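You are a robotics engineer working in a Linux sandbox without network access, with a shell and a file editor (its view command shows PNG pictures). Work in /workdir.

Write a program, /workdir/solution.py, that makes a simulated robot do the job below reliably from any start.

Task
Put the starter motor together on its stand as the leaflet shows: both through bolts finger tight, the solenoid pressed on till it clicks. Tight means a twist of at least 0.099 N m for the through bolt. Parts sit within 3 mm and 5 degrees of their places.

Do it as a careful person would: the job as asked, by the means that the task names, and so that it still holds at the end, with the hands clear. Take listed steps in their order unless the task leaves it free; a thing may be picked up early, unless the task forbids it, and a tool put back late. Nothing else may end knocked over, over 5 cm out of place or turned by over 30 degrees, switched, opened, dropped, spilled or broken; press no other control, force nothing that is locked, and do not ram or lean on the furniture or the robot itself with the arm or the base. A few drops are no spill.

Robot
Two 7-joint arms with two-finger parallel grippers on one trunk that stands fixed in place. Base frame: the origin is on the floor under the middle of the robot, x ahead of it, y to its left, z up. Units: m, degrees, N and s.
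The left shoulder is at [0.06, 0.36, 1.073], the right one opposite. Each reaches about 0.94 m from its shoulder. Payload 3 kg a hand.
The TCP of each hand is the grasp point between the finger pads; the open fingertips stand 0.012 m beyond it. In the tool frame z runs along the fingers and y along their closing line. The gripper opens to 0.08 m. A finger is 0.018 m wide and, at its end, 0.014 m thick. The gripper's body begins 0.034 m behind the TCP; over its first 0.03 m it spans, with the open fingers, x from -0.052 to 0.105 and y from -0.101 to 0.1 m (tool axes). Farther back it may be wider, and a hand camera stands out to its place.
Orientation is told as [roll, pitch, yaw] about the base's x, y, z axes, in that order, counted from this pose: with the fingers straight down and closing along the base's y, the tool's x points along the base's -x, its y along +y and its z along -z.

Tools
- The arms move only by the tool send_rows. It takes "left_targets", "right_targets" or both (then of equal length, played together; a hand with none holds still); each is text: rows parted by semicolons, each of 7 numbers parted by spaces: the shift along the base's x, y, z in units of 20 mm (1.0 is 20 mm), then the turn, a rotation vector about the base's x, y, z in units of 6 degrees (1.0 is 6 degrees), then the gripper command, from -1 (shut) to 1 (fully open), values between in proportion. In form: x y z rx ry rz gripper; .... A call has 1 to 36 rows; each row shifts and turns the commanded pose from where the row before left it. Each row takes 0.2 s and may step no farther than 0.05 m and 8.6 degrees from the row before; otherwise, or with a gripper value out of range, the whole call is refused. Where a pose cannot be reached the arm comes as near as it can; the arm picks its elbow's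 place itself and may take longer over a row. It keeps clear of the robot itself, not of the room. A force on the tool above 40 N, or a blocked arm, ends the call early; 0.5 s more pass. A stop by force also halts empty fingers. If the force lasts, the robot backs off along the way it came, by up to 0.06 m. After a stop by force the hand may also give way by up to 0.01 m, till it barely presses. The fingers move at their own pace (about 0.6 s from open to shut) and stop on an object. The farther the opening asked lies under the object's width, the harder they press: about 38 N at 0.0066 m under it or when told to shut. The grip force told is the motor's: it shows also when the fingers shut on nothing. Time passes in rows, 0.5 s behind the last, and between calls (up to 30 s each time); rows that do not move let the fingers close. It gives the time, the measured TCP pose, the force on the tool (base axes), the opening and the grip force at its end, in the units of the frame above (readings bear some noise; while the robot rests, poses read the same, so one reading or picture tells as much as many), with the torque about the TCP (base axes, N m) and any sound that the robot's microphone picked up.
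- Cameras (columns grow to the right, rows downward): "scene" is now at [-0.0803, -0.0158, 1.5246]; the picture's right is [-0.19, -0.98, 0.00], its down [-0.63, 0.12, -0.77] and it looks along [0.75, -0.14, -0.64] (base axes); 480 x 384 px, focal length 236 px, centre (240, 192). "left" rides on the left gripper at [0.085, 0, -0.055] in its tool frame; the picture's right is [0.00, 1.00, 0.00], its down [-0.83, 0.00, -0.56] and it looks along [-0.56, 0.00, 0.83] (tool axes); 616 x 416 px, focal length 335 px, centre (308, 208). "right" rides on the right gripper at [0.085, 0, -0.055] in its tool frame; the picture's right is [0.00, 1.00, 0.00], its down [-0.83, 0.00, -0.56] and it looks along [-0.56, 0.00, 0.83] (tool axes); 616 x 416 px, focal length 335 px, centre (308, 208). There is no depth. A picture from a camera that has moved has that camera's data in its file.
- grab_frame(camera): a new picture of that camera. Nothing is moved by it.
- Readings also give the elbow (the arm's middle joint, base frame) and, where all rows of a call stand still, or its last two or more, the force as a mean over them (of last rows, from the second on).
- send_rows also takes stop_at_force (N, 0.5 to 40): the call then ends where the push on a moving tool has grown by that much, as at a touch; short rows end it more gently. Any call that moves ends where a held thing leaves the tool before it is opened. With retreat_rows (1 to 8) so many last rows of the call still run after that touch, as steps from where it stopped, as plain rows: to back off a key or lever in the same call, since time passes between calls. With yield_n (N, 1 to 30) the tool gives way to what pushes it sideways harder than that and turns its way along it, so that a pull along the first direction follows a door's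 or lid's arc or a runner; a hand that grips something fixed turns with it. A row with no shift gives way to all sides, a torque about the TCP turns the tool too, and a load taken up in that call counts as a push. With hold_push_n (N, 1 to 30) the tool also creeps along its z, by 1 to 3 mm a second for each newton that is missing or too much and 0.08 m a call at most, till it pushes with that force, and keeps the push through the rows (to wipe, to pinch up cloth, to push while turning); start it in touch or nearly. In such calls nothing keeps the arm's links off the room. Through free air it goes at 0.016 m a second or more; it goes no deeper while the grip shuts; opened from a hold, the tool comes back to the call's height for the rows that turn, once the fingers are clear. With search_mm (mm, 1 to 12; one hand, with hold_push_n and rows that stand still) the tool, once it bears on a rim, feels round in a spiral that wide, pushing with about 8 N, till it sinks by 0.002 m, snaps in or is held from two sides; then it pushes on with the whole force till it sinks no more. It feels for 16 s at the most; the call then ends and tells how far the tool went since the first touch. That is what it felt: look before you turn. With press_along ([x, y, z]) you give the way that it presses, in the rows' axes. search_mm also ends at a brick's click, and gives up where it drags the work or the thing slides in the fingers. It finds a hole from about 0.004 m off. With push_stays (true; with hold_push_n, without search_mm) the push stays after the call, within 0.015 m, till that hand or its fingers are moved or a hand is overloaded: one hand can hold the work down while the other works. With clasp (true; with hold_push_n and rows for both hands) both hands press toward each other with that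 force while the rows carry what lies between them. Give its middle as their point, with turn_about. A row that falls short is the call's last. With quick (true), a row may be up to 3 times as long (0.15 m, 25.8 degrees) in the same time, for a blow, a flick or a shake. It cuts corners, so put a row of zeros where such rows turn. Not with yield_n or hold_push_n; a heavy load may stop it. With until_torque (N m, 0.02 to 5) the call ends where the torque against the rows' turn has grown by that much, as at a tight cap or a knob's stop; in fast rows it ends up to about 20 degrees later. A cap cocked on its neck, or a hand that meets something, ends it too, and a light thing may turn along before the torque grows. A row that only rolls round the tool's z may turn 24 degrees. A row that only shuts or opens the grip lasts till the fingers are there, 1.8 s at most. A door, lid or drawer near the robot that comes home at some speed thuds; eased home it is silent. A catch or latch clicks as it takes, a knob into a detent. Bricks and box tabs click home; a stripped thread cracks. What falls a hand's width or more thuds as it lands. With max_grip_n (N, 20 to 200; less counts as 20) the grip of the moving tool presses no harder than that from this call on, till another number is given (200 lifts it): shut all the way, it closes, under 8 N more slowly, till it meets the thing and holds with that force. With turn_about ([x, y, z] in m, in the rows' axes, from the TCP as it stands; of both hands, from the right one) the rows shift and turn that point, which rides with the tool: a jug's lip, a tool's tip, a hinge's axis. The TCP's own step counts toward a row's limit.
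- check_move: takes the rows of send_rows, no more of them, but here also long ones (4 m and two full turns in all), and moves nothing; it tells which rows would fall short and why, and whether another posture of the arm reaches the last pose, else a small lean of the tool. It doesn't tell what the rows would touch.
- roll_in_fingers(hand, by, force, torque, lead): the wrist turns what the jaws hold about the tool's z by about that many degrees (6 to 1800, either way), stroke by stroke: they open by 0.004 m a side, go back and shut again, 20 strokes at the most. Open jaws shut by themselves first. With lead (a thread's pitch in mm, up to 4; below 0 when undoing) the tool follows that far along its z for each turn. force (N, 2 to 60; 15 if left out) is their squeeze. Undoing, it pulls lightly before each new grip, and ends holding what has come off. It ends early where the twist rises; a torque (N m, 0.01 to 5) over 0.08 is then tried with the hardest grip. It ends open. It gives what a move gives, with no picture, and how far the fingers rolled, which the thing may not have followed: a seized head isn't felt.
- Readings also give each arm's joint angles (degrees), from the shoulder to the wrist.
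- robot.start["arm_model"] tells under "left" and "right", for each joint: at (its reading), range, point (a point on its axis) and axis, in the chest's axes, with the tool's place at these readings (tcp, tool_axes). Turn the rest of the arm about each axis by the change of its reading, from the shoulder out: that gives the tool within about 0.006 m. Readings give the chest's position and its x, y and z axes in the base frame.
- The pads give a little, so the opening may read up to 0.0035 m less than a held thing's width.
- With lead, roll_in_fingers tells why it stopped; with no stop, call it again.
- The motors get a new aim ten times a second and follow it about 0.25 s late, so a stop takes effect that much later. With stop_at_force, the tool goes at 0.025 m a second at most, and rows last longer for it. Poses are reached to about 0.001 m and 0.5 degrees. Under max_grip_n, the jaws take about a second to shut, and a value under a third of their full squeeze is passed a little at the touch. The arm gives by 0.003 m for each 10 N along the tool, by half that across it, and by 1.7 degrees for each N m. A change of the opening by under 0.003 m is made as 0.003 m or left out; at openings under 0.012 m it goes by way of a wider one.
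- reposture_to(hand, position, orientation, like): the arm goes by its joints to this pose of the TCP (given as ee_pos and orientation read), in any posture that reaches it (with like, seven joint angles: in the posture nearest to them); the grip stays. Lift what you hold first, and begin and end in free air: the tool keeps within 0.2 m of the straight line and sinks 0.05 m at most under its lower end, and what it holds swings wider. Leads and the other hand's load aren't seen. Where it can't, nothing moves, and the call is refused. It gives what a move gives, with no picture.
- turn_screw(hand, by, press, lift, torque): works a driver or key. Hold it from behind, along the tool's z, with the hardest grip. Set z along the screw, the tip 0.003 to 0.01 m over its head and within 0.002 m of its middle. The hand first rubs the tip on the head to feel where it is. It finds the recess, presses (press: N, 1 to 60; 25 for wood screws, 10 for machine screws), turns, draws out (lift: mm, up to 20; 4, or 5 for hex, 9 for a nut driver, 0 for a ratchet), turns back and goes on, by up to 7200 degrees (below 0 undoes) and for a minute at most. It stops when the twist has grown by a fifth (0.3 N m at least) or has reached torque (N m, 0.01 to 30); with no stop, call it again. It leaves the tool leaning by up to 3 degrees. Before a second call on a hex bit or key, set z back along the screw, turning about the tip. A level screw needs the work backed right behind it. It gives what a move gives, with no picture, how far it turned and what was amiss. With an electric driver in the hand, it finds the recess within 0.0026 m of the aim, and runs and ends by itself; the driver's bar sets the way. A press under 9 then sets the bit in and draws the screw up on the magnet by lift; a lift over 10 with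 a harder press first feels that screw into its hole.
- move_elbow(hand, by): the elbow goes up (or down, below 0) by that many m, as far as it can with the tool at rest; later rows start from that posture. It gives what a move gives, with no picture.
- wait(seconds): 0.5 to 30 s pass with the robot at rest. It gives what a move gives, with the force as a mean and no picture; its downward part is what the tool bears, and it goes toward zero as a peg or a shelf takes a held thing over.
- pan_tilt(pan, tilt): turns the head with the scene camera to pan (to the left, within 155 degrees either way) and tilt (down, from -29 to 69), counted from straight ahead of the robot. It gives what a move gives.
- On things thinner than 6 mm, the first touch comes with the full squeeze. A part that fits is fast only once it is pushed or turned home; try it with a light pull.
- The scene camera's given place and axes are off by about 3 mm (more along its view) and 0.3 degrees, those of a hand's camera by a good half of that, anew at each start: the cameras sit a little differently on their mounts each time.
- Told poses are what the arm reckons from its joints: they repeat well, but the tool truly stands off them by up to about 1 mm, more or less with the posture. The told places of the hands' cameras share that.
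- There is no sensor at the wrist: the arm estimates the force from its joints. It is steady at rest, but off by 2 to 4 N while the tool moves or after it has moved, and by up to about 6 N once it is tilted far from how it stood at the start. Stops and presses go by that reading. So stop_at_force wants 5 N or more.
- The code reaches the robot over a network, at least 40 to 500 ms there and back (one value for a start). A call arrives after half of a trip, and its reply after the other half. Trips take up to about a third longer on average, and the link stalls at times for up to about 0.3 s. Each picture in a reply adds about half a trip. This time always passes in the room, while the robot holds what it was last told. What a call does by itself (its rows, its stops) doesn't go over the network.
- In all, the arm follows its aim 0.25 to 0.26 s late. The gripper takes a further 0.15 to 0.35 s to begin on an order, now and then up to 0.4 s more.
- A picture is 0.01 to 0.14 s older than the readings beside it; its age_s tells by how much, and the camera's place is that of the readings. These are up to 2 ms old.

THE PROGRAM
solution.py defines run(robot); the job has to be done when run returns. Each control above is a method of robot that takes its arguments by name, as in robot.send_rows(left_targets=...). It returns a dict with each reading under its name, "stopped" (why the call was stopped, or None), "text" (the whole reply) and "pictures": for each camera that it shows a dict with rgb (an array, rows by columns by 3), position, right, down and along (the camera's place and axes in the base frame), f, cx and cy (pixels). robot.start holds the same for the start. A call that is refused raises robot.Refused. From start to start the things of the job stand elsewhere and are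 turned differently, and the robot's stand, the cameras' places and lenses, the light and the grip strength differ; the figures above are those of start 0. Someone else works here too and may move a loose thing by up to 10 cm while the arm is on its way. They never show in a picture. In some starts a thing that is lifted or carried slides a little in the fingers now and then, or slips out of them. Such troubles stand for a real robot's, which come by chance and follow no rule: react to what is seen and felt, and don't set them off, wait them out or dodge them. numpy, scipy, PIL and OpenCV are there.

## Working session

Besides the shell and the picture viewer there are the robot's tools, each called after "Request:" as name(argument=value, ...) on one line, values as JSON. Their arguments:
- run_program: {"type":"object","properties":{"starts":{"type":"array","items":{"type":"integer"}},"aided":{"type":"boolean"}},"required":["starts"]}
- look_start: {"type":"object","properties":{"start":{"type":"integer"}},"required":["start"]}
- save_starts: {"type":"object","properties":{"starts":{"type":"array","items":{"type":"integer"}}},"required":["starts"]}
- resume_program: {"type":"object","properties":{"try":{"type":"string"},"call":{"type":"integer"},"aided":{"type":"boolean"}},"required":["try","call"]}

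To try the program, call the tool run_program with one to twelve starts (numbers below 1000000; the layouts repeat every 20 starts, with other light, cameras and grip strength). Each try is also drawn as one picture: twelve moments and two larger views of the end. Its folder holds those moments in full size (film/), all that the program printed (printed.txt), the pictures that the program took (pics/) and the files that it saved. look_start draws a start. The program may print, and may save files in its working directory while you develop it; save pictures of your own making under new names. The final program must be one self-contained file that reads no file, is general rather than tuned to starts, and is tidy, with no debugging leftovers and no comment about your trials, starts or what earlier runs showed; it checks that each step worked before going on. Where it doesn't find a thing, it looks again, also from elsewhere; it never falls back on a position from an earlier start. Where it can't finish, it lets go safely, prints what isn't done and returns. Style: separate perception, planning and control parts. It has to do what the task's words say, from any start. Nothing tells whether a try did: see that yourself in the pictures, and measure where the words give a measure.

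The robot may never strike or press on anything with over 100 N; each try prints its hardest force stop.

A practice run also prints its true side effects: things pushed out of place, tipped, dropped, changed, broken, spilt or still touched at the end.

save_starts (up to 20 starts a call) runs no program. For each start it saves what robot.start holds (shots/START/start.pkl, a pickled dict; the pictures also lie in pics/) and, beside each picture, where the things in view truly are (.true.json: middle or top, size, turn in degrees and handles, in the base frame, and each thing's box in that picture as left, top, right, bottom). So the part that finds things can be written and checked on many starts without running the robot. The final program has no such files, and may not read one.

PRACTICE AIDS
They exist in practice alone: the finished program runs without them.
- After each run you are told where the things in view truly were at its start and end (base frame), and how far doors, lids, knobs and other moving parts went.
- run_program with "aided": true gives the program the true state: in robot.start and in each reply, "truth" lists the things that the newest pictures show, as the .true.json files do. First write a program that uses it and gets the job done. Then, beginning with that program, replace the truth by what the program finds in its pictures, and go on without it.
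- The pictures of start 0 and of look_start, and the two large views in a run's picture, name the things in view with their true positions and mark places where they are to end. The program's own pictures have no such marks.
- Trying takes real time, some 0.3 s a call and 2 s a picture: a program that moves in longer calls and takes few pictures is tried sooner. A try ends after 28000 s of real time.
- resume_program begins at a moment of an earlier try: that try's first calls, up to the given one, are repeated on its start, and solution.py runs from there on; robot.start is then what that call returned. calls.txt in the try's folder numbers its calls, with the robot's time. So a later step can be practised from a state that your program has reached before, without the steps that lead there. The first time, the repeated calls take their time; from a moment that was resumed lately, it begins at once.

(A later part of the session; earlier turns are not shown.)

View /workdir/v/a.png

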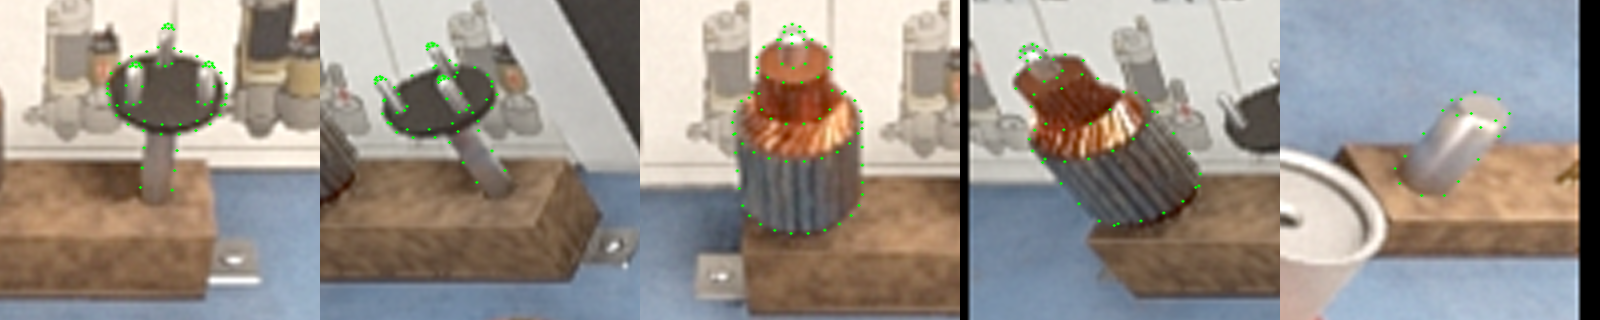

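```bash
cd /workdir; ls; wc -l src/*; cat build.sh
```

```text
body.py
build.sh
data.py
dev.py
fingcal.py
fitparts.py
handview.py
lib0.py
mont.py
pics
prof.py
resume.py
rimfit.py
runs
shots
show.py
solution.py
src
start0
t1.py
t2.py
t2b.py
t3.py
t4.py
t5.py
v
   99 src/a_geometry.py
  111 src/b_shapes.py
  120 src/b_tparts.py
  365 src/c_perception.py
  168 src/d_planning.py
  121 src/e_control.py
  152 src/f_job.py
   88 src/z_dev.py
 1224 total
#!/bin/bash
cd /workdir
if [ "$1" = final ]; then cat src/[a-y]_*.py | grep -v '#DEV' > solution.py; else cat src/[a-z]_*.py > solution.py; fi
python3 -c "import ast;ast.parse(open('solution.py').read())"
```

```bash
cd /workdir; cat src/a_geometry.py src/b_shapes.py src/b_tparts.py
```

```text
"""Assembles the starter motor on its stand, in the order of the leaflet.

The file has five parts: geometry, part models, perception, planning and
control, followed by the job that ties them together. Lengths are in metres
and angles in degrees, except that the part drawings are in millimetres.
"""
from dataclasses import dataclass
from functools import cached_property
from itertools import product

import cv2
import numpy as np
from scipy.spatial.transform import Rotation

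# =============================================================================
# Geometry
# =============================================================================

MM = 0.001
UP = np.array([0.0, 0.0, 1.0])
TOOL_DOWN = np.diag([-1.0, 1.0, -1.0])


def rotation(vector):
    """Rotation matrix of a rotation vector given in degrees."""
    return Rotation.from_rotvec(np.asarray(vector, float), degrees=True).as_matrix()


def rotation_vector(matrix):
    return Rotation.from_matrix(matrix).as_rotvec(degrees=True)


def about_z(angle):
    return rotation(UP * angle)


def unit(vector):
    return vector / np.maximum(np.linalg.norm(vector, axis=-1, keepdims=True), 1e-12)


def wrap(angle, period=360.0):
    return (angle + period / 2) % period - period / 2


def bearing(vector):
    return float(np.degrees(np.arctan2(vector[1], vector[0])))


def flat_distance(a, b):
    return float(np.hypot(a[0] - b[0], a[1] - b[1]))


def tipping(axis):
    """The smallest rotation that takes the vertical to `axis`."""
    axis = unit(np.asarray(axis, float))
    return rotation(unit(np.cross(UP, axis)) * np.degrees(np.arccos(np.clip(axis[2], -1.0, 1.0))))


def tool_attitude(heading, lean):
    """Tool axes with the camera looking toward `heading` and the fingers leaning that way."""
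    return about_z(heading) @ rotation([0.0, -lean, 0.0]) @ TOOL_DOWN


class Pose:
    """A rigid placement: origin `p` and axes `R`."""

    def __init__(self, p=(0.0, 0.0, 0.0), R=None):
        self.p = np.array(p, float)
        self.R = np.eye(3) if R is None else np.array(R, float)

    def __matmul__(self, other):
        return Pose(self.apply(other.p), self.R @ other.R)

    def inverse(self):
        return Pose(-self.p @ self.R, self.R.T)

    def apply(self, points):
        return np.asarray(points) @ self.R.T + self.p

    def local(self, points):
        return (np.asarray(points) - self.p) @ self.R

    def shifted(self, offset):
        return Pose(self.p + offset, self.R)

    def raised(self, height):
        return self.shifted(UP * height)

    @property
    def yaw(self):
        return bearing([self.R[0, 0] + self.R[1, 1], self.R[1, 0] - self.R[0, 1]])

    @property
    def tilt(self):
        return float(np.degrees(np.arccos(np.clip(self.R[2, 2], -1.0, 1.0))))


def upright(p, yaw=0.0):
    return Pose(p, about_z(yaw))


# =============================================================================
# Part models
# =============================================================================

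class Shape:
    """A solid made of turned bodies with parallel axes.

    Each body is (x, y, profile) in mm. A profile lists (radius, height) from
    the bottom, up the outside and down the bore; a corner with a third entry
    is one that does not show as a clean edge. `lines` are further straight
    edges, each given by its two ends. `period` is the turn after which the
    solid looks the same; 0 for a round one.
    """

    def __init__(self, *bodies, lines=(), period=0.0):
        faces, rims = [], []
        for x, y, profile in bodies:
            for a, b in zip(profile, profile[1:] + profile[:1]):
                if a[0] > 0 or b[0] > 0:
                    faces.append((x, y, a[0], a[1], b[0], b[1] + (0.02 if a[1] == b[1] else 0.0)))
                if a[0] > 0 and len(a) == 2:
                    rims.append((x, y, a[0], a[1]))
        self.lines, self.period = MM * np.reshape(lines, (-1, 2, 3)), period
        self.faces, self.rims = MM * np.array(faces), MM * np.array(rims)
        self.height = float(self.faces[:, 3].max())
        self.radius = float((np.hypot(self.faces[:, 0], self.faces[:, 1]) + self.faces[:, 2]).max())
        self.middle = UP * (self.height + self.faces[:, 3].min()) / 2

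    def edges(self, eye, spacing):
        """Points and tangents along all rims and along the outlines seen from `eye`."""
        points, tangents = [], []
        for x, y, radius, z in self.rims:
            angles = np.linspace(0, 2 * np.pi, max(6, int(2 * np.pi * radius / spacing)), endpoint=False)
            cos, sin, zero = np.cos(angles), np.sin(angles), 0 * angles
            points.append(np.stack([x + radius * cos, y + radius * sin, z + zero], -1))
            tangents.append(np.stack([-sin, cos, zero], -1))
        for start, end in self.lines:
            count = max(2, int(np.linalg.norm(end - start) / spacing))
            points.append(start + (np.arange(count)[:, None] + 0.5) / count * (end - start))
            tangents.append(np.tile(unit(end - start), (count, 1)))
        for x, y, r0, z0, r1, z1 in self.faces[self.faces[:, 5] - self.faces[:, 3] > 2.9 * MM]:
            ratio = (r0 + (r1 - r0) * (eye[2] - z0) / (z1 - z0)) / max(np.hypot(eye[0] - x, eye[1] - y), MM)
            if abs(ratio) < 1:
                foreshortening = np.linalg.norm(unit(eye - [x, y, z0])[:2])
                count = max(1, int((z1 - z0) * foreshortening / spacing))
                share = (np.arange(count)[:, None] + 0.5) / count
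                for side in (-1, 1):
                    angle = np.arctan2(eye[1] - y, eye[0] - x) + side * np.arccos(ratio)
                    outward = np.array([np.cos(angle), np.sin(angle), 0.0])
                    low, high = [x, y, z0] + r0 * outward, [x, y, z1] + r1 * outward
                    points.append(low + share * (high - low))
                    tangents.append(np.tile(unit(high - low), (count, 1)))
        return np.concatenate(points), np.concatenate(tangents)

    def spots(self, count):
        """Points spread evenly over the solid, a little under its skin."""
        x, y, r0, z0, r1, z1 = self.faces.T
        areas = np.cumsum((r0 + r1) * np.hypot(r1 - r0, z1 - z0))
        serial = np.arange(count) + 0.5
        face = np.searchsorted(areas, serial / count * areas[-1])
        share, angle = serial * 0.7549 % 1, serial * 2.39996
        radius = np.maximum(r0[face] + share * (r1 - r0)[face] - 1.5 * MM, 0.0)
        points = np.stack([x[face] + radius * np.cos(angle), y[face] + radius * np.sin(angle),
                           z0[face] + share * (z1 - z0)[face]], -1)
        return self.middle + (points - self.middle) * [1.0, 1.0, 0.9]

    def circles(self, count=12):
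        """For each face, points round its two ends."""
        angles = 2 * np.pi * np.arange(count) / count
        return np.array([[[x + r * np.cos(a), y + r * np.sin(a), z] for r, z in ((r0, z0), (r1, z1)) for a in angles]
                         for x, y, r0, z0, r1, z1 in self.faces])

    def hits(self, starts, directions):
        """Distance along each ray to each face; infinite where the ray misses it."""
        x, y, r0, z0, r1, z1 = self.faces.T
        slope = (r1 - r0) / (z1 - z0)
        px, py, pz = starts[:, :1] - x, starts[:, 1:2] - y, starts[:, 2:] - z0
        dx, dy, dz = directions[:, :1], directions[:, 1:2], directions[:, 2:]
        radius = r0 + slope * pz
        a = dx * dx + dy * dy - (slope * dz) ** 2
        b = px * dx + py * dy - radius * slope * dz
        square = b * b - a * (px * px + py * py - radius * radius)
        root = np.sqrt(np.maximum(square, 0.0))
        nearest = np.full(square.shape, np.inf)
        for sign in (-1, 1):
            t = (sign * root - b) / np.where(np.abs(a) < 1e-12, 1e-12, a)
            share = (pz + t * dz) / (z1 - z0)
            valid = (square > 0) & (t > 0.5 * MM) & (share >= 0) & (share <= 1)
            nearest = np.where(valid, np.minimum(t, nearest), nearest)
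        return nearest

    def hides(self, points, eye):
        """Which points the solid hides from `eye`."""
        return np.isfinite(self.hits(points, unit(eye - points))).any(-1)


SOFT = "no clean edge"
PIN_CIRCLE = 14.25
BOLT_CIRCLE = 41.0
SOLENOID_OFFSET = -58.0


def around(radius, count, profile):
    angles = 2 * np.pi * np.arange(count) / count
    return [(radius * np.cos(a), radius * np.sin(a), profile) for a in angles]


def repeated(count, *lines):
    return [np.array(line) @ about_z(360.0 * i / count) for i in range(count) for line in lines]


HOUSING = Shape(
    (0, 0, [(34, -30, SOFT), (34, 4), (31.7, 4), (30.5, 2.5), (30.5, -0.9), (22.9, -0.9), (20.8, -2.9),
            (20.8, -30, SOFT)]),
    (0, SOLENOID_OFFSET, [(26, -34, SOFT), (26, 4), (23.7, 4), (22.5, 2.5), (22.5, -1), (6, -1), (4.5, -2.6),
                          (4.5, -34, SOFT)]),
    *around(BOLT_CIRCLE, 2, [(8.5, -34, SOFT), (8.5, 4), (5.5, 4), (3.1, 1.8), (3.1, -34, SOFT)]), period=360)

PINION = Shape((0, 0, [(12, 0, SOFT), (12, 14, SOFT), (18, 14, SOFT), (19.8, 17.5), (19.8, 32.2), (18.3, 34), (13, 34),
                       (13, 46), (8.7, 46), (6.4, 44), (6.4, 0, SOFT)]))

RING = Shape((0, 0, [(30, 1), (30, 24.5), (22, 24.5, SOFT), (22, 4.8, SOFT), (8.2, 4.8), (6.5, 3.4), (6.5, 0)]))

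CARRIER = Shape((0, 0, [(0, 0), (6, 0, SOFT), (6, 73, SOFT), (20.75, 73), (20.75, 77), (0, 77)]),
                *around(PIN_CIRCLE, 3, [(0, 77), (2.75, 77), (2.75, 88, SOFT), (1.3, 91), (0, 91)]), period=120)

PLANET = Shape((0, 0, [(8.8, 0), (8.8, 13), (3.05, 13), (3.05, 0, SOFT)]))

GEAR_COVER = Shape((0, 0, [(33.5, 0), (33.5, 10.3), (31.7, 10.3), (30.5, 8.6), (30.5, 6.5), (11, 6.5), (11, 18.5),
                           (8, 18.5), (6.3, 16.6), (6.3, 0, SOFT)]))

ARMATURE = Shape((0, 0, [(0, 0), (5.5, 0, SOFT), (5.5, 28, SOFT), (17, 28, SOFT), (21, 36, SOFT), (22.9, 38), (22.9, 70),
                         (21, 70, SOFT), (16, 77.5, SOFT), (12.7, 77.5), (12.7, 94), (4.5, 94), (4.5, 103.2),
                         (2.9, 105.5), (0, 105.5)]))

YOKE = Shape((0, 0, [(30, 1.6), (30, 67.6), (26.8, 68.2), (26.8, 0, SOFT)]))

BRUSH_HOLDER = Shape((0, 0, [(26, 0, SOFT), (26, 4, SOFT), (30, 4), (30, 7), (23, 7), (23, 16), (13.5, 16),
                             (13.5, 0, SOFT)]),
                     lines=repeated(4, [(14.5, 5, 16.3), (22, 5, 16.3)], [(14.5, -5, 16.3), (22, -5, 16.3)]), period=90)

END_COVER = Shape((0, 0, [(0, 0), (30, 0), (30, 20), (11, 20), (11, 28.7), (9, 30.5), (0, 30.5)]),
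                  *around(BOLT_CIRCLE, 2, [(8.5, 7), (8.5, 23), (4.9, 23), (3.3, 21.3), (3.3, 7, SOFT)]), period=180)

BOLT = Shape((0, 0, [(0, 0), (1.5, 0, SOFT), (2.5, 1.2), (2.5, 18), (2.5, 124.1, SOFT), (7.85, 124.1), (7.85, 125.8),
                     *[(6.4, z, SOFT) for z in (125.8, 128, 130.5, 133, 135)], (0, 135)]),
             lines=repeated(6, [(-3.75, 6.5, 135), (3.75, 6.5, 135)], [(7.5, 0, 127), (7.5, 0, 134)]), period=60)
BOLT_HEAD, BOLT_THREAD = 130 * MM, 18 * MM

PLUNGER = Shape((0, 0, [(0, 0), (3.5, 0, SOFT), (3.5, 15, SOFT), (10, 15), (10, 47.5), (8, 49.7), (0, 49.7)]))

SOLENOID = Shape((0, 0, [(0, 0), (21.8, 1.5), (21.8, 49), (20.9, 49, SOFT), (20.9, 59.4), (18, 63), (0, 63)]),
                 *around(11, 2, [(0, 63), (5.6, 63, SOFT), (5.6, 66), (3.7, 66, SOFT), (3.7, 74.4), (0, 74.4)]), period=180)


# Colours as (warmth, hue, brightness) against the table's blue, with their tolerances.
TABLE_BLUE = ((0.0, 0.0, 0.0), (0.14, 0.08, 0.8))
STAND_RED = ((1.4, 0.36, -0.8), (0.45, 0.14, 0.9))
BRASS = ((1.2, -0.2, -0.5), (0.42, 0.11, 0.9))
BROWN = ((1.15, 0.02, -0.5), (0.35, 0.09, 0.8))
COPPER = ((1.45, 0.12, -0.8), (0.5, 0.12, 0.8))
CREAM = ((0.56, -0.05, 0.45), (0.2, 0.06, 0.45))
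ALUMINIUM = ((0.46, 0.01, 0.1), (0.18, 0.06, 0.55))
BLACK = ((0.42, 0.03, -1.2), (0.32, 0.09, 0.6))
OLIVE = ((0.65, -0.1, -0.5), (0.28, 0.08, 0.5))

COLOURS = {HOUSING: [ALUMINIUM], PINION: [BLACK, ALUMINIUM], RING: [CREAM], CARRIER: [BLACK, ALUMINIUM],
           PLANET: [BRASS], GEAR_COVER: [BRASS], ARMATURE: [BLACK, COPPER, ALUMINIUM], YOKE: [BLACK],
           BRUSH_HOLDER: [BROWN, BRASS], END_COVER: [ALUMINIUM], BOLT: [BRASS, OLIVE], PLUNGER: [ALUMINIUM],
           SOLENOID: [BLACK, OLIVE, COPPER]}


RACK_FLOOR = 5 * MM


def rack_shape(depth):
    """The piece of wooden rack round a part that stands so deep in it."""
    return Shape((0, 0, [(0, -RACK_FLOOR / MM), (30, -RACK_FLOOR / MM), (30, depth / MM), (0, depth / MM)]))


def rack_under(part):
    return Part("rack", rack_shape(part.rack), pose=upright(part.pose.p), installed=True)


@dataclass(eq=False)
class Part:
    """One piece of the motor: how it is gripped, where it belongs and where it is.

    `width` is what the jaws close on and `tips` the height on the part of the
    fingers' lowest point. `seat` is the place of its foot in the frame of its
    `base`, and `entry` the height over that place at which it first meets
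    anything. A part that the fingers cannot follow into its bore is let go
    `short` of its seat. A `keyed` part has to be turned as in the leaflet.
    """
    name: str
    shape: Shape
    width: float = 0.0
    tips: float = 0.0
    base: "Part" = None
    seat: tuple = (0.0, 0.0, 0.0)
    entry: float = 0.0
    short: float = 0.0
    keyed: bool = False
    rack: float = 0.0
    pose: Pose = None
    installed: bool = False


def leaflet():
    """The housing and the parts that go on it, in the leaflet's order."""
    def part(name, shape, base, width, tips, seat, entry, short=0.0, rack=0.0, keyed=False):
        return Part(name, shape, MM * width, MM * tips, base, MM * np.array(seat, float), MM * entry, MM * short,
                    keyed, MM * rack)

    housing = Part("nose housing", HOUSING, installed=True)
    pinion = part("pinion drive", PINION, housing, 26, 39.5, (0, 0, -48), 52, short=14)
    ring = part("ring gear", RING, housing, 60, 11, (0, 0, -1), 5)
    carrier = part("planet carrier", CARRIER, ring, 41.5, 71.5, (0, 0, -68.2), 93, short=22.5, rack=30, keyed=True)
    planets = [part("planet gear", PLANET, carrier, 17, 8, (x, y, 77), 16, short=9) for x, y, _ in around(PIN_CIRCLE, 3, ())]
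    gear_cover = part("gear cover", GEAR_COVER, ring, 22, 11.3, (0, 0, 21), 5)
    armature = part("armature", ARMATURE, gear_cover, 25.4, 79.5, (0, 0, -9.7), 29, rack=30)
    yoke = part("field yoke", YOKE, gear_cover, 60, 54, (0, 0, 5.3), 90)
    brushes = part("brush holder", BRUSH_HOLDER, yoke, 46, 8.5, (0, 0, 64.4), 26, keyed=True)
    end_cover = part("end cover", END_COVER, brushes, 22, 21.5, (0, 0, 7), 18, keyed=True)
    bolts = [part("through bolt", BOLT, end_cover, 13, 127, (x, 0, -96), 120, short=2, rack=15) for x in (BOLT_CIRCLE, -BOLT_CIRCLE)]
    plunger = part("solenoid plunger", PLUNGER, housing, 20, 32, (0, SOLENOID_OFFSET, -17), 22, rack=15)
    solenoid = part("solenoid", SOLENOID, housing, 42, 42, (0, SOLENOID_OFFSET, -1), 37, keyed=True)
    return housing, [pinion, ring, carrier, *planets, gear_cover, armature, yoke, brushes, end_cover, *bolts,
                     plunger, solenoid]
```

```bash
cd /workdir; cat src/c_perception.py
```

```text
# =============================================================================
# Perception
# =============================================================================

CAMERA = Pose([0.085, 0.0, -0.055],
              np.array([[0.0, 1.0, 0.0], [-0.8269, 0.0, -0.56236], [-0.56236, 0.0, 0.8269]]).T)

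# Straight edges of one finger pad in the tool frame (y counted from the jaw's
# face), each with the sign of the brightness step across it.
PAD_EDGES = MM * np.array([[[9.0, -0.32, 9.09], [9.0, 8.70, 9.29]],
                           [[9.0, 9.12, 7.14], [9.0, 9.18, -4.37]],
                           [[-9.0, 1.51, -5.33], [-9.0, 7.62, -5.50]],
                           [[4.89, 8.87, -5.0], [-7.15, 8.88, -5.0]]])
PAD_EDGE_SIGNS = np.array([-1.0, -1.0, 1.0, -1.0])

# Boxes (low and high corner) that cover one finger, in the same frame.
FINGER_BOXES = MM * np.array([[[-10.0, -0.5, -6.5], [10.0, 15.5, 13.0]],
                              [[-11.0, 7.0, -15.0], [11.0, 23.0, -4.0]],
                              [[-12.0, 12.0, -36.0], [12.0, 29.0, -13.0]]])


def sample(image, pixels, method=cv2.INTER_LINEAR):
    """Values of an image at an array of (column, row) positions."""
    grid = pixels.reshape(-1, pixels.shape[-2], 2).astype(np.float32)
    values = cv2.remap(image, grid, None, method, borderMode=cv2.BORDER_REPLICATE)
    return values.reshape(pixels.shape[:-1] + image.shape[2:])


def peak(profiles, offsets, weights=1.0):
    """Sub-sample position and height of the highest point of each profile."""
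    index = (profiles * weights)[..., 1:-1].argmax(-1)[..., None] + 1
    before, top, after = (np.take_along_axis(profiles, index + i, -1)[..., 0] for i in (-1, 0, 1))
    shift = 0.5 * (before - after) / np.minimum(before - 2 * top + after, -1e-6)
    return offsets[index[..., 0]] + np.clip(shift, -1, 1) * (offsets[1] - offsets[0]), top


class View:
    """A picture with the pose of its camera and, for a hand camera, of the hand."""

    def __init__(self, picture, camera, tool=None, opening=None):
        self.rgb = np.asarray(picture["rgb"], np.float32)
        self.focal = picture["f"]
        self.centre = np.array([picture["cx"], picture["cy"]]) - 0.5
        self.size = np.array(self.rgb.shape[1::-1])
        self.camera, self.tool, self.opening = camera, tool, opening
        self.tone = cv2.GaussianBlur(np.sqrt(self.rgb + 20.0), (0, 0), 0.6)
        self.slope = [cv2.Sobel(self.tone, cv2.CV_32F, dx, 1 - dx, ksize=3) / 8 for dx in (1, 0)]

    @cached_property
    def tint(self):
        """Warmth, hue and brightness of each pixel against the table, which is the bluest large thing in view."""
        levels = np.log(cv2.GaussianBlur(self.rgb, (0, 0), 0.8) + 10.0)
        some = levels[::4, ::4].reshape(-1, 3)
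        blueness = some[:, 2] - some[:, 0]
        red, green, blue = np.moveaxis(levels - np.median(some[blueness > np.percentile(blueness, 75)], 0), -1, 0)
        return np.stack([red - blue, (red + blue) / 2 - green, green], -1)

    def likeness(self, colours):
        """How well each pixel matches one of the colours, from 0 to 1."""
        misses = [(((self.tint - np.float32(mean)) / np.float32(spread)) ** 2).sum(-1) for mean, spread in colours]
        return 1 / (1 + (np.min(misses, 0) / 1.8) ** 2)

    def cover(self, placed):
        """A mask of the pixels that the fingers and the placed shapes take up."""
        mask = np.zeros(self.rgb.shape[:2], np.float32)
        solids = [pose.apply(face) for shape, pose in placed for face in shape.circles()]
        if self.tool is not None:
            solids += [self.tool.apply((np.array(list(product(*box.T))) + [0, self.opening / 2, 0]) * [1, side, 1])
                       for box in FINGER_BOXES for side in (1, -1)]
        for solid in solids:
            if self.camera.local(solid)[:, 2].min() > 0.01:
                cv2.fillConvexPoly(mask, cv2.convexHull(np.rint(self.project(solid)).astype(np.int32)), 1.0)
        mask = cv2.dilate(mask, np.ones((3, 3)))
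        mask[[0, -1]] = mask[:, [0, -1]] = 1.0
        return mask

    def project(self, points):
        local = self.camera.local(points)
        return local[..., :2] / np.maximum(local[..., 2:], 1e-3) * self.focal + self.centre

    def rays(self, pixels):
        plane = (np.asarray(pixels, float) - self.centre) / self.focal
        return unit(np.concatenate([plane, np.ones_like(plane[..., :1])], -1) @ self.camera.R.T)

    def at_height(self, pixels, z):
        rays = self.rays(pixels)
        return self.camera.p + rays * (z - self.camera.p[2]) / np.minimum(rays[..., 2:], -1e-3)

    def normals(self, points, tangents):
        """Picture positions of edge points and the unit normals of the edges there."""
        pixels = self.project(points)
        along = unit(self.project(points + 1e-4 * tangents) - pixels)
        return pixels, np.stack([-along[..., 1], along[..., 0]], -1)

    def shows(self, points, margin=3.0):
        """Which points lie inside the picture and are not behind a finger."""
        pixels = self.project(points)
        seen = ((pixels > margin) & (pixels < self.size - 1 - margin)).all(-1)
        if self.tool is None:
            return seen
        for side in (1.0, -1.0):
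            mirror, jaw = np.array([1.0, side, 1.0]), np.array([0.0, self.opening / 2, 0.0])
            eye = self.tool.local(self.camera.p) * mirror - jaw
            sight = self.tool.local(points) * mirror - jaw - eye
            sight = np.where(np.abs(sight) < 1e-9, 1e-9, sight)
            for low, high in FINGER_BOXES:
                a, b = (low - eye) / sight, (high - eye) / sight
                enter, leave = np.minimum(a, b).max(-1), np.maximum(a, b).min(-1)
                seen &= (enter > leave) | (enter > 1.0)
        return seen


def calibrate_mount(picture, opening):
    """Where a hand camera really sits on its hand, from the open pads in its picture.

    Returns the shift (m, tool frame), the roll (degrees) and the remaining misfit (px).
    """
    grey = cv2.GaussianBlur(np.asarray(picture["rgb"], np.float32).mean(-1), (0, 0), 0.6)
    share = np.linspace(0, 1, 14)[:, None]
    points = PAD_EDGES[:, None, 0] * (1 - share) + PAD_EDGES[:, None, 1] * share + [0, opening / 2, 0]
    tangents = np.broadcast_to((PAD_EDGES[:, 1] - PAD_EDGES[:, 0])[:, None], points.shape)
    points, tangents = (np.stack([a, a * [1, -1, 1]]) for a in (points, unit(tangents)))
    signs = np.outer([1.0, -1.0], PAD_EDGE_SIGNS)[..., None]
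    view = View(picture, CAMERA)

    def outline(mount):
        view.camera = mounted_camera(mount[:3] * MM, mount[3])
        return view.normals(points, tangents)

    mount = np.zeros(4)
    for span in (14.0, 6.0, 2.5, 2.0):
        pixels, normals = outline(mount)
        offsets = np.arange(-span - 0.5, span + 0.51, 0.25)
        across = sample(grey, pixels[..., None, :] + normals[..., None, :] * offsets[:, None],
                        cv2.INTER_CUBIC).mean(2)
        gaps, contrast = peak((across[..., 4:] - across[..., :-4]) * signs, offsets[2:-2])
        jacobian = np.stack([((outline(mount + 0.01 * step)[0] - pixels) * normals).sum(-1).mean(2).ravel() / 0.01
                             for step in np.eye(4)], -1)
        trust = np.clip(contrast.ravel() / 15, 0.02, 1.0) ** 2
        weights = trust
        for _ in range(5):
            change = np.linalg.solve(jacobian.T @ (jacobian * weights[:, None]) + np.diag([0.01, 0.01, 0.01, 0.1]),
                                     jacobian.T @ (weights * gaps.ravel()))
            misfit = gaps.ravel() - jacobian @ change
            weights = trust / (1 + (4 * misfit / span) ** 2)
        mount += change
    return mount[:3] * MM, mount[3], float(np.sqrt(np.mean(misfit ** 2)))


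def mounted_camera(shift, roll):
    return Pose(CAMERA.p + shift, CAMERA.R @ about_z(roll))


@dataclass
class Fit:
    """A measured pose, with the share of the shape's edges that were found where it puts them."""
    pose: Pose
    support: float
    points: int
    spread: np.ndarray


def visible_edges(shape, pose, view, others=(), spacing=2.5):
    """Edge points and tangents (base frame) of a placed shape that the view can see."""
    eye = pose.local(view.camera.p)
    points, tangents = shape.edges(eye, spacing * np.linalg.norm(eye - shape.middle) / view.focal)
    points, tangents = pose.apply(points), tangents @ pose.R.T
    keep = view.shows(points)
    for blocker, place in ((shape, pose), *others):
        keep[keep] = ~blocker.hides(place.local(points[keep]), place.local(view.camera.p))
    return points[keep], tangents[keep]


def edge_strength(view, pixels, normals):
    """How clearly an edge with the given normal runs through each pixel, from 0 to 1."""
    dx, dy = (sample(slope, pixels) for slope in view.slope)
    nx, ny = normals[..., :1], normals[..., 1:]
    across = ((dx * nx + dy * ny) ** 2).sum(-1)
    along = ((dy * nx - dx * ny) ** 2).sum(-1)
    return np.sqrt(across / (across + 12 * along + 0.15))


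def slide_shape(shape, pose, views, shifts, others=()):
    """Mean edge strength of the shape after each of the given shifts."""
    total, count = np.zeros(len(shifts)), 0
    for view in views:
        points, tangents = visible_edges(shape, pose, view, others, spacing=4.0)
        if len(points):
            normals = view.normals(points, tangents)[1]
            total += edge_strength(view, view.project(points + shifts[:, None]), normals).sum(1)
            count += len(points)
    return total / max(count, 1)


def grid(*axes):
    """All sums of multiples of the axes; each is given as (direction, reach, step)."""
    shifts = np.zeros((1, 3))
    for direction, reach, step in axes:
        count = int(np.ceil(reach / step))
        line = np.arange(-count, count + 1)[:, None] * step * np.asarray(direction)
        shifts = (shifts[:, None] + line).reshape(-1, 3)
    return shifts


def refine(shape, pose, views, slack, others=(), axes=np.eye(3), prior=None, pivot=None,
           spans=(3.0, 2.0, 1.5, 1.5)):
    """Fits a shape's edges to the pictures.

    `slack` tells how far the pose may plausibly lie from `prior`: three shifts
    (mm) and three turns (degrees, about `pivot`), along the columns of `axes`.
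    """
    prior = prior or pose
    pivot = shape.middle if pivot is None else pivot
    stiffness = np.diag(1 / np.maximum(slack, 1e-3) ** 2)
    for span in spans:
        centre = pose.apply(pivot)
        rows, gaps, strengths = [], [], []
        for view in views:
            points, tangents = visible_edges(shape, pose, view, others)
            if not len(points):
                continue
            pixels, normals = view.normals(points, tangents)
            offsets = np.arange(-span - 1.0, span + 1.01, 0.5)
            line = pixels[:, None] + normals[:, None] * offsets[:, None]
            tone = sum(sample(view.tone, line + side * normals[:, None, ::-1] * [-1, 1], cv2.INTER_CUBIC)
                       for side in (-1.0, 0.0, 1.0)) / 3
            step = np.linalg.norm(tone[:, 2:] - tone[:, :-2], axis=-1)
            crest = np.pad((step[:, 1:-1] >= step[:, :-2]) & (step[:, 1:-1] >= step[:, 2:]), ((0, 0), (1, 1)))
            gap, height = peak(step, offsets[1:-1], crest * np.exp(-(offsets[1:-1] / span) ** 2))
            motions = [MM * axis + 0 * points for axis in axes.T]
            motions += [np.radians(1.0) * np.cross(axis, points - centre) for axis in axes.T]
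            rows.append(np.stack([((view.project(points + 0.01 * motion) - pixels) * normals).sum(-1) / 0.01
                                  for motion in motions], -1))
            gaps.append(gap)
            strengths.append(crest.any(1) * height ** 2 / (height ** 2 + 0.15))
        if not rows:
            return Fit(pose, 0.0, 0, np.asarray(slack, float))
        jacobian, gap, strength = (np.concatenate(a) for a in (rows, gaps, strengths))
        strayed = np.concatenate([(centre - prior.apply(pivot)) / MM @ axes,
                                  rotation_vector(pose.R @ prior.R.T) @ axes])
        misfit = gap
        for scale in np.linspace(span / 2, span / 3.5, 4):
            weights = strength / (1 + (misfit / scale) ** 2) ** 2
            information = jacobian.T @ (jacobian * weights[:, None]) + stiffness
            change = np.linalg.solve(information, jacobian.T @ (weights * gap) - stiffness @ strayed)
            misfit = gap - jacobian @ change
        turn = rotation(axes @ change[3:])
        pose = Pose(centre + MM * axes @ change[:3] + turn @ (pose.p - centre), turn @ pose.R)
    support = float(np.mean(strength * (np.abs(misfit) < 0.8)))
    return Fit(pose, support, len(gap), np.sqrt(np.diag(np.linalg.inv(information))))


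def best_yaw(shape, pose, views, period, others=()):
    """The pose turned about its own axis to where its edges match best."""
    for reach, step in ((period / 2, 5.0), (4.0, 2.0)):
        turned = [Pose(pose.p, pose.R @ about_z(angle)) for angle in np.arange(-reach, reach + 0.1, step)]
        pose = max(turned, key=lambda option: slide_shape(shape, option, views, np.zeros((1, 3)), others)[0])
    return pose


def sight_thread(pose, view):
    """Tips a bolt toward or away from the camera till its bright thread begins where the picture shows it."""
    head = pose.apply(UP * BOLT_HEAD)
    side = unit(np.cross(pose.R[:, 2], head - view.camera.p))
    angles = np.arange(-14.0, 14.0, 0.1)
    heights = BOLT_THREAD + MM * np.array([-2.2, -1.2, 1.2, 2.2, 6.0, 12.0, 20.0, 30.0])
    facing = pose.apply(UP * heights[:, None]) + 2.5 * MM * np.cross(pose.R[:, 2], side) - head
    points = head + np.stack([facing @ rotation(side * angle).T for angle in angles])
    tones = sum(sample(view.tone, view.project(points + side * offset * MM)) for offset in (-1, 0, 1))[..., :2].mean(-1) / 3
    step = tones[:, :2].mean(1) - tones[:, 2:4].mean(1) - np.abs(np.diff(tones[:, 2:])).sum(1)
    best = np.argmax(step - 0.003 * angles ** 2)
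    if step[best] < 0.5:
        return None
    turn = rotation(side * angles[best])
    return Pose(head + turn @ (pose.p - head), turn @ pose.R)


def measure_bolt(pose, view, others=()):
    """Fits a bolt whose head lies about where `pose` puts it."""
    head = UP * BOLT_HEAD
    sight = unit((pose.apply(head) - view.camera.p) * [1, 1, 0])
    axes = np.stack([sight, np.cross(UP, sight), UP], -1)
    swings = [Pose(pose.apply(head), rotation(sight * angle) @ pose.R) @ Pose(-head) for angle in np.arange(-6, 6.1, 0.25)]
    pose = max(swings, key=lambda option: slide_shape(BOLT, option, [view], np.zeros((1, 3)), others)[0])
    fit = refine(BOLT, pose, [view], np.array([1.0, 1.0, 0.6, 2.0, 0.01, 3.0]), others, axes, pivot=head)
    pose = sight_thread(fit.pose, view)
    dev_note("thread", None if pose is None else rotation_vector(pose.R @ fit.pose.R.T).round(1))  #DEV
    if pose is None:
        return fit
    return refine(BOLT, pose, [view], np.array([0.3, 0.3, 0.3, 0.3, 0.1, 1.0]), others, axes, pivot=head, spans=(1.5, 1.5))


def measure_standing(part, pose, views, reach, others=(), slack=(3.0, 3.0, 0.5, 0.0, 0.0, 5.0), any_yaw=False):
    """Fits a part that stands within `reach` of `pose`."""
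    step = 1.3 * min(np.linalg.norm(pose.apply(part.shape.middle) - view.camera.p) / view.focal for view in views)
    shifts = grid(([1, 0, 0], reach, step), ([0, 1, 0], reach, step))
    pose = pose.shifted(shifts[slide_shape(part.shape, pose, views, shifts, others).argmax()])
    if part.shape is BOLT:
        return measure_bolt(best_yaw(BOLT, pose, views, BOLT.period, others), views[-1], others)
    if any_yaw and part.shape.period:
        pose = refine(part.shape, pose, views, np.array(slack), others, spans=(3.0, 2.0)).pose
        pose = best_yaw(part.shape, pose, views, part.shape.period, others)
    return refine(part.shape, pose, views, np.array(slack), others)


def measure_held(part, expected, view):
    """Fits a part between the fingers; `expected` is its pose in the tool frame."""
    pose = view.tool @ expected
    closing = view.tool.R[:, 1]
    axes = np.stack([unit(np.cross(closing, UP)), closing, UP], -1)
    shifts = grid((axes[:, 0], 2 * MM, 0.5 * MM), (UP, 2 * MM, 0.25 * MM))
    start = pose.shifted(shifts[slide_shape(part.shape, pose, [view], shifts).argmax()])
    if part.shape is BOLT:
        return measure_bolt(start, view)
    return refine(part.shape, start, [view], np.array([0.6, 0.5, 0.6, 0.5, 1.0, 2.0]), axes=axes, prior=pose,
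                  pivot=pose.local(view.tool.p), spans=(4.0, 3.0, 2.0, 1.5, 1.5))


def colour_scores(shape, stance, places, views, placed, lowest):
    """How well the colours in the views fit the shape, standing as `stance`, at each of the places."""
    spots = shape.spots(400)
    spots = spots[spots[:, 2] >= lowest]
    spots = stance.apply(spots[::max(1, len(spots) // 30)])
    middle = spots.mean(0)
    reach = np.linalg.norm(spots - middle, axis=1).max() + 5 * MM
    ring = np.stack([np.cos(np.arange(10) * np.pi / 5), np.sin(np.arange(10) * np.pi / 5)], -1)
    inside, around_it = np.zeros((2, len(places), 2))
    for view in views:
        free = 1.0 - view.cover(placed)
        own, table = (np.stack([view.likeness(colours) * free, free], -1) for colours in (COLOURS[shape], [TABLE_BLUE]))
        inside += sample(own, view.project(places[:, None] + spots)).mean(1)
        sizes = view.focal * reach / np.linalg.norm(places + middle - view.camera.p, axis=1)
        around_it += sample(table, view.project(places + middle)[:, None] + sizes[:, None, None] * ring).mean(1)
    return inside[:, 0] / (inside[:, 1] + 0.25) * (0.6 + 0.4 * (around_it[:, 0] + 0.1) / (around_it[:, 1] + 0.2))


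def best_places(scores, places, count, apart):
    scores = scores.copy()
    for _ in range(count):
        best = scores.argmax()
        if scores[best] < 0.2:
            return
        yield places[best], scores[best]
        scores[np.linalg.norm(places - places[best], axis=1) < apart] = 0.0


def find_standing(part, area, views, placed):
    """Looks for an upright part all over an area of the table; gives its fit, or None."""
    shape = part.shape
    stance = Pose(UP * RACK_FLOOR * bool(part.rack))
    lowest = BOLT_HEAD - 5 * MM if shape is BOLT else part.rack
    found = []
    for place, score in best_places(colour_scores(shape, stance, area, views, placed, lowest), area, 6, 0.02):
        pose = stance.shifted(place)
        near = [(other, at) for other, at in placed if flat_distance(at.p, place) < 0.16]
        near += [(rack_shape(part.rack), pose)] * bool(part.rack)
        seeing = [view for view in views if view.shows(pose.apply([shape.middle])).all()]
        if seeing:
            fit = measure_standing(part, pose, seeing, 7 * MM, near, any_yaw=True)
            found.append((fit.support * score ** 0.5, fit))
            dev_cand(part, fit, score)  #DEV
    merit, fit = max(found, key=lambda entry: entry[0], default=(0.0, None))
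    return fit if merit > 0.33 else None
```

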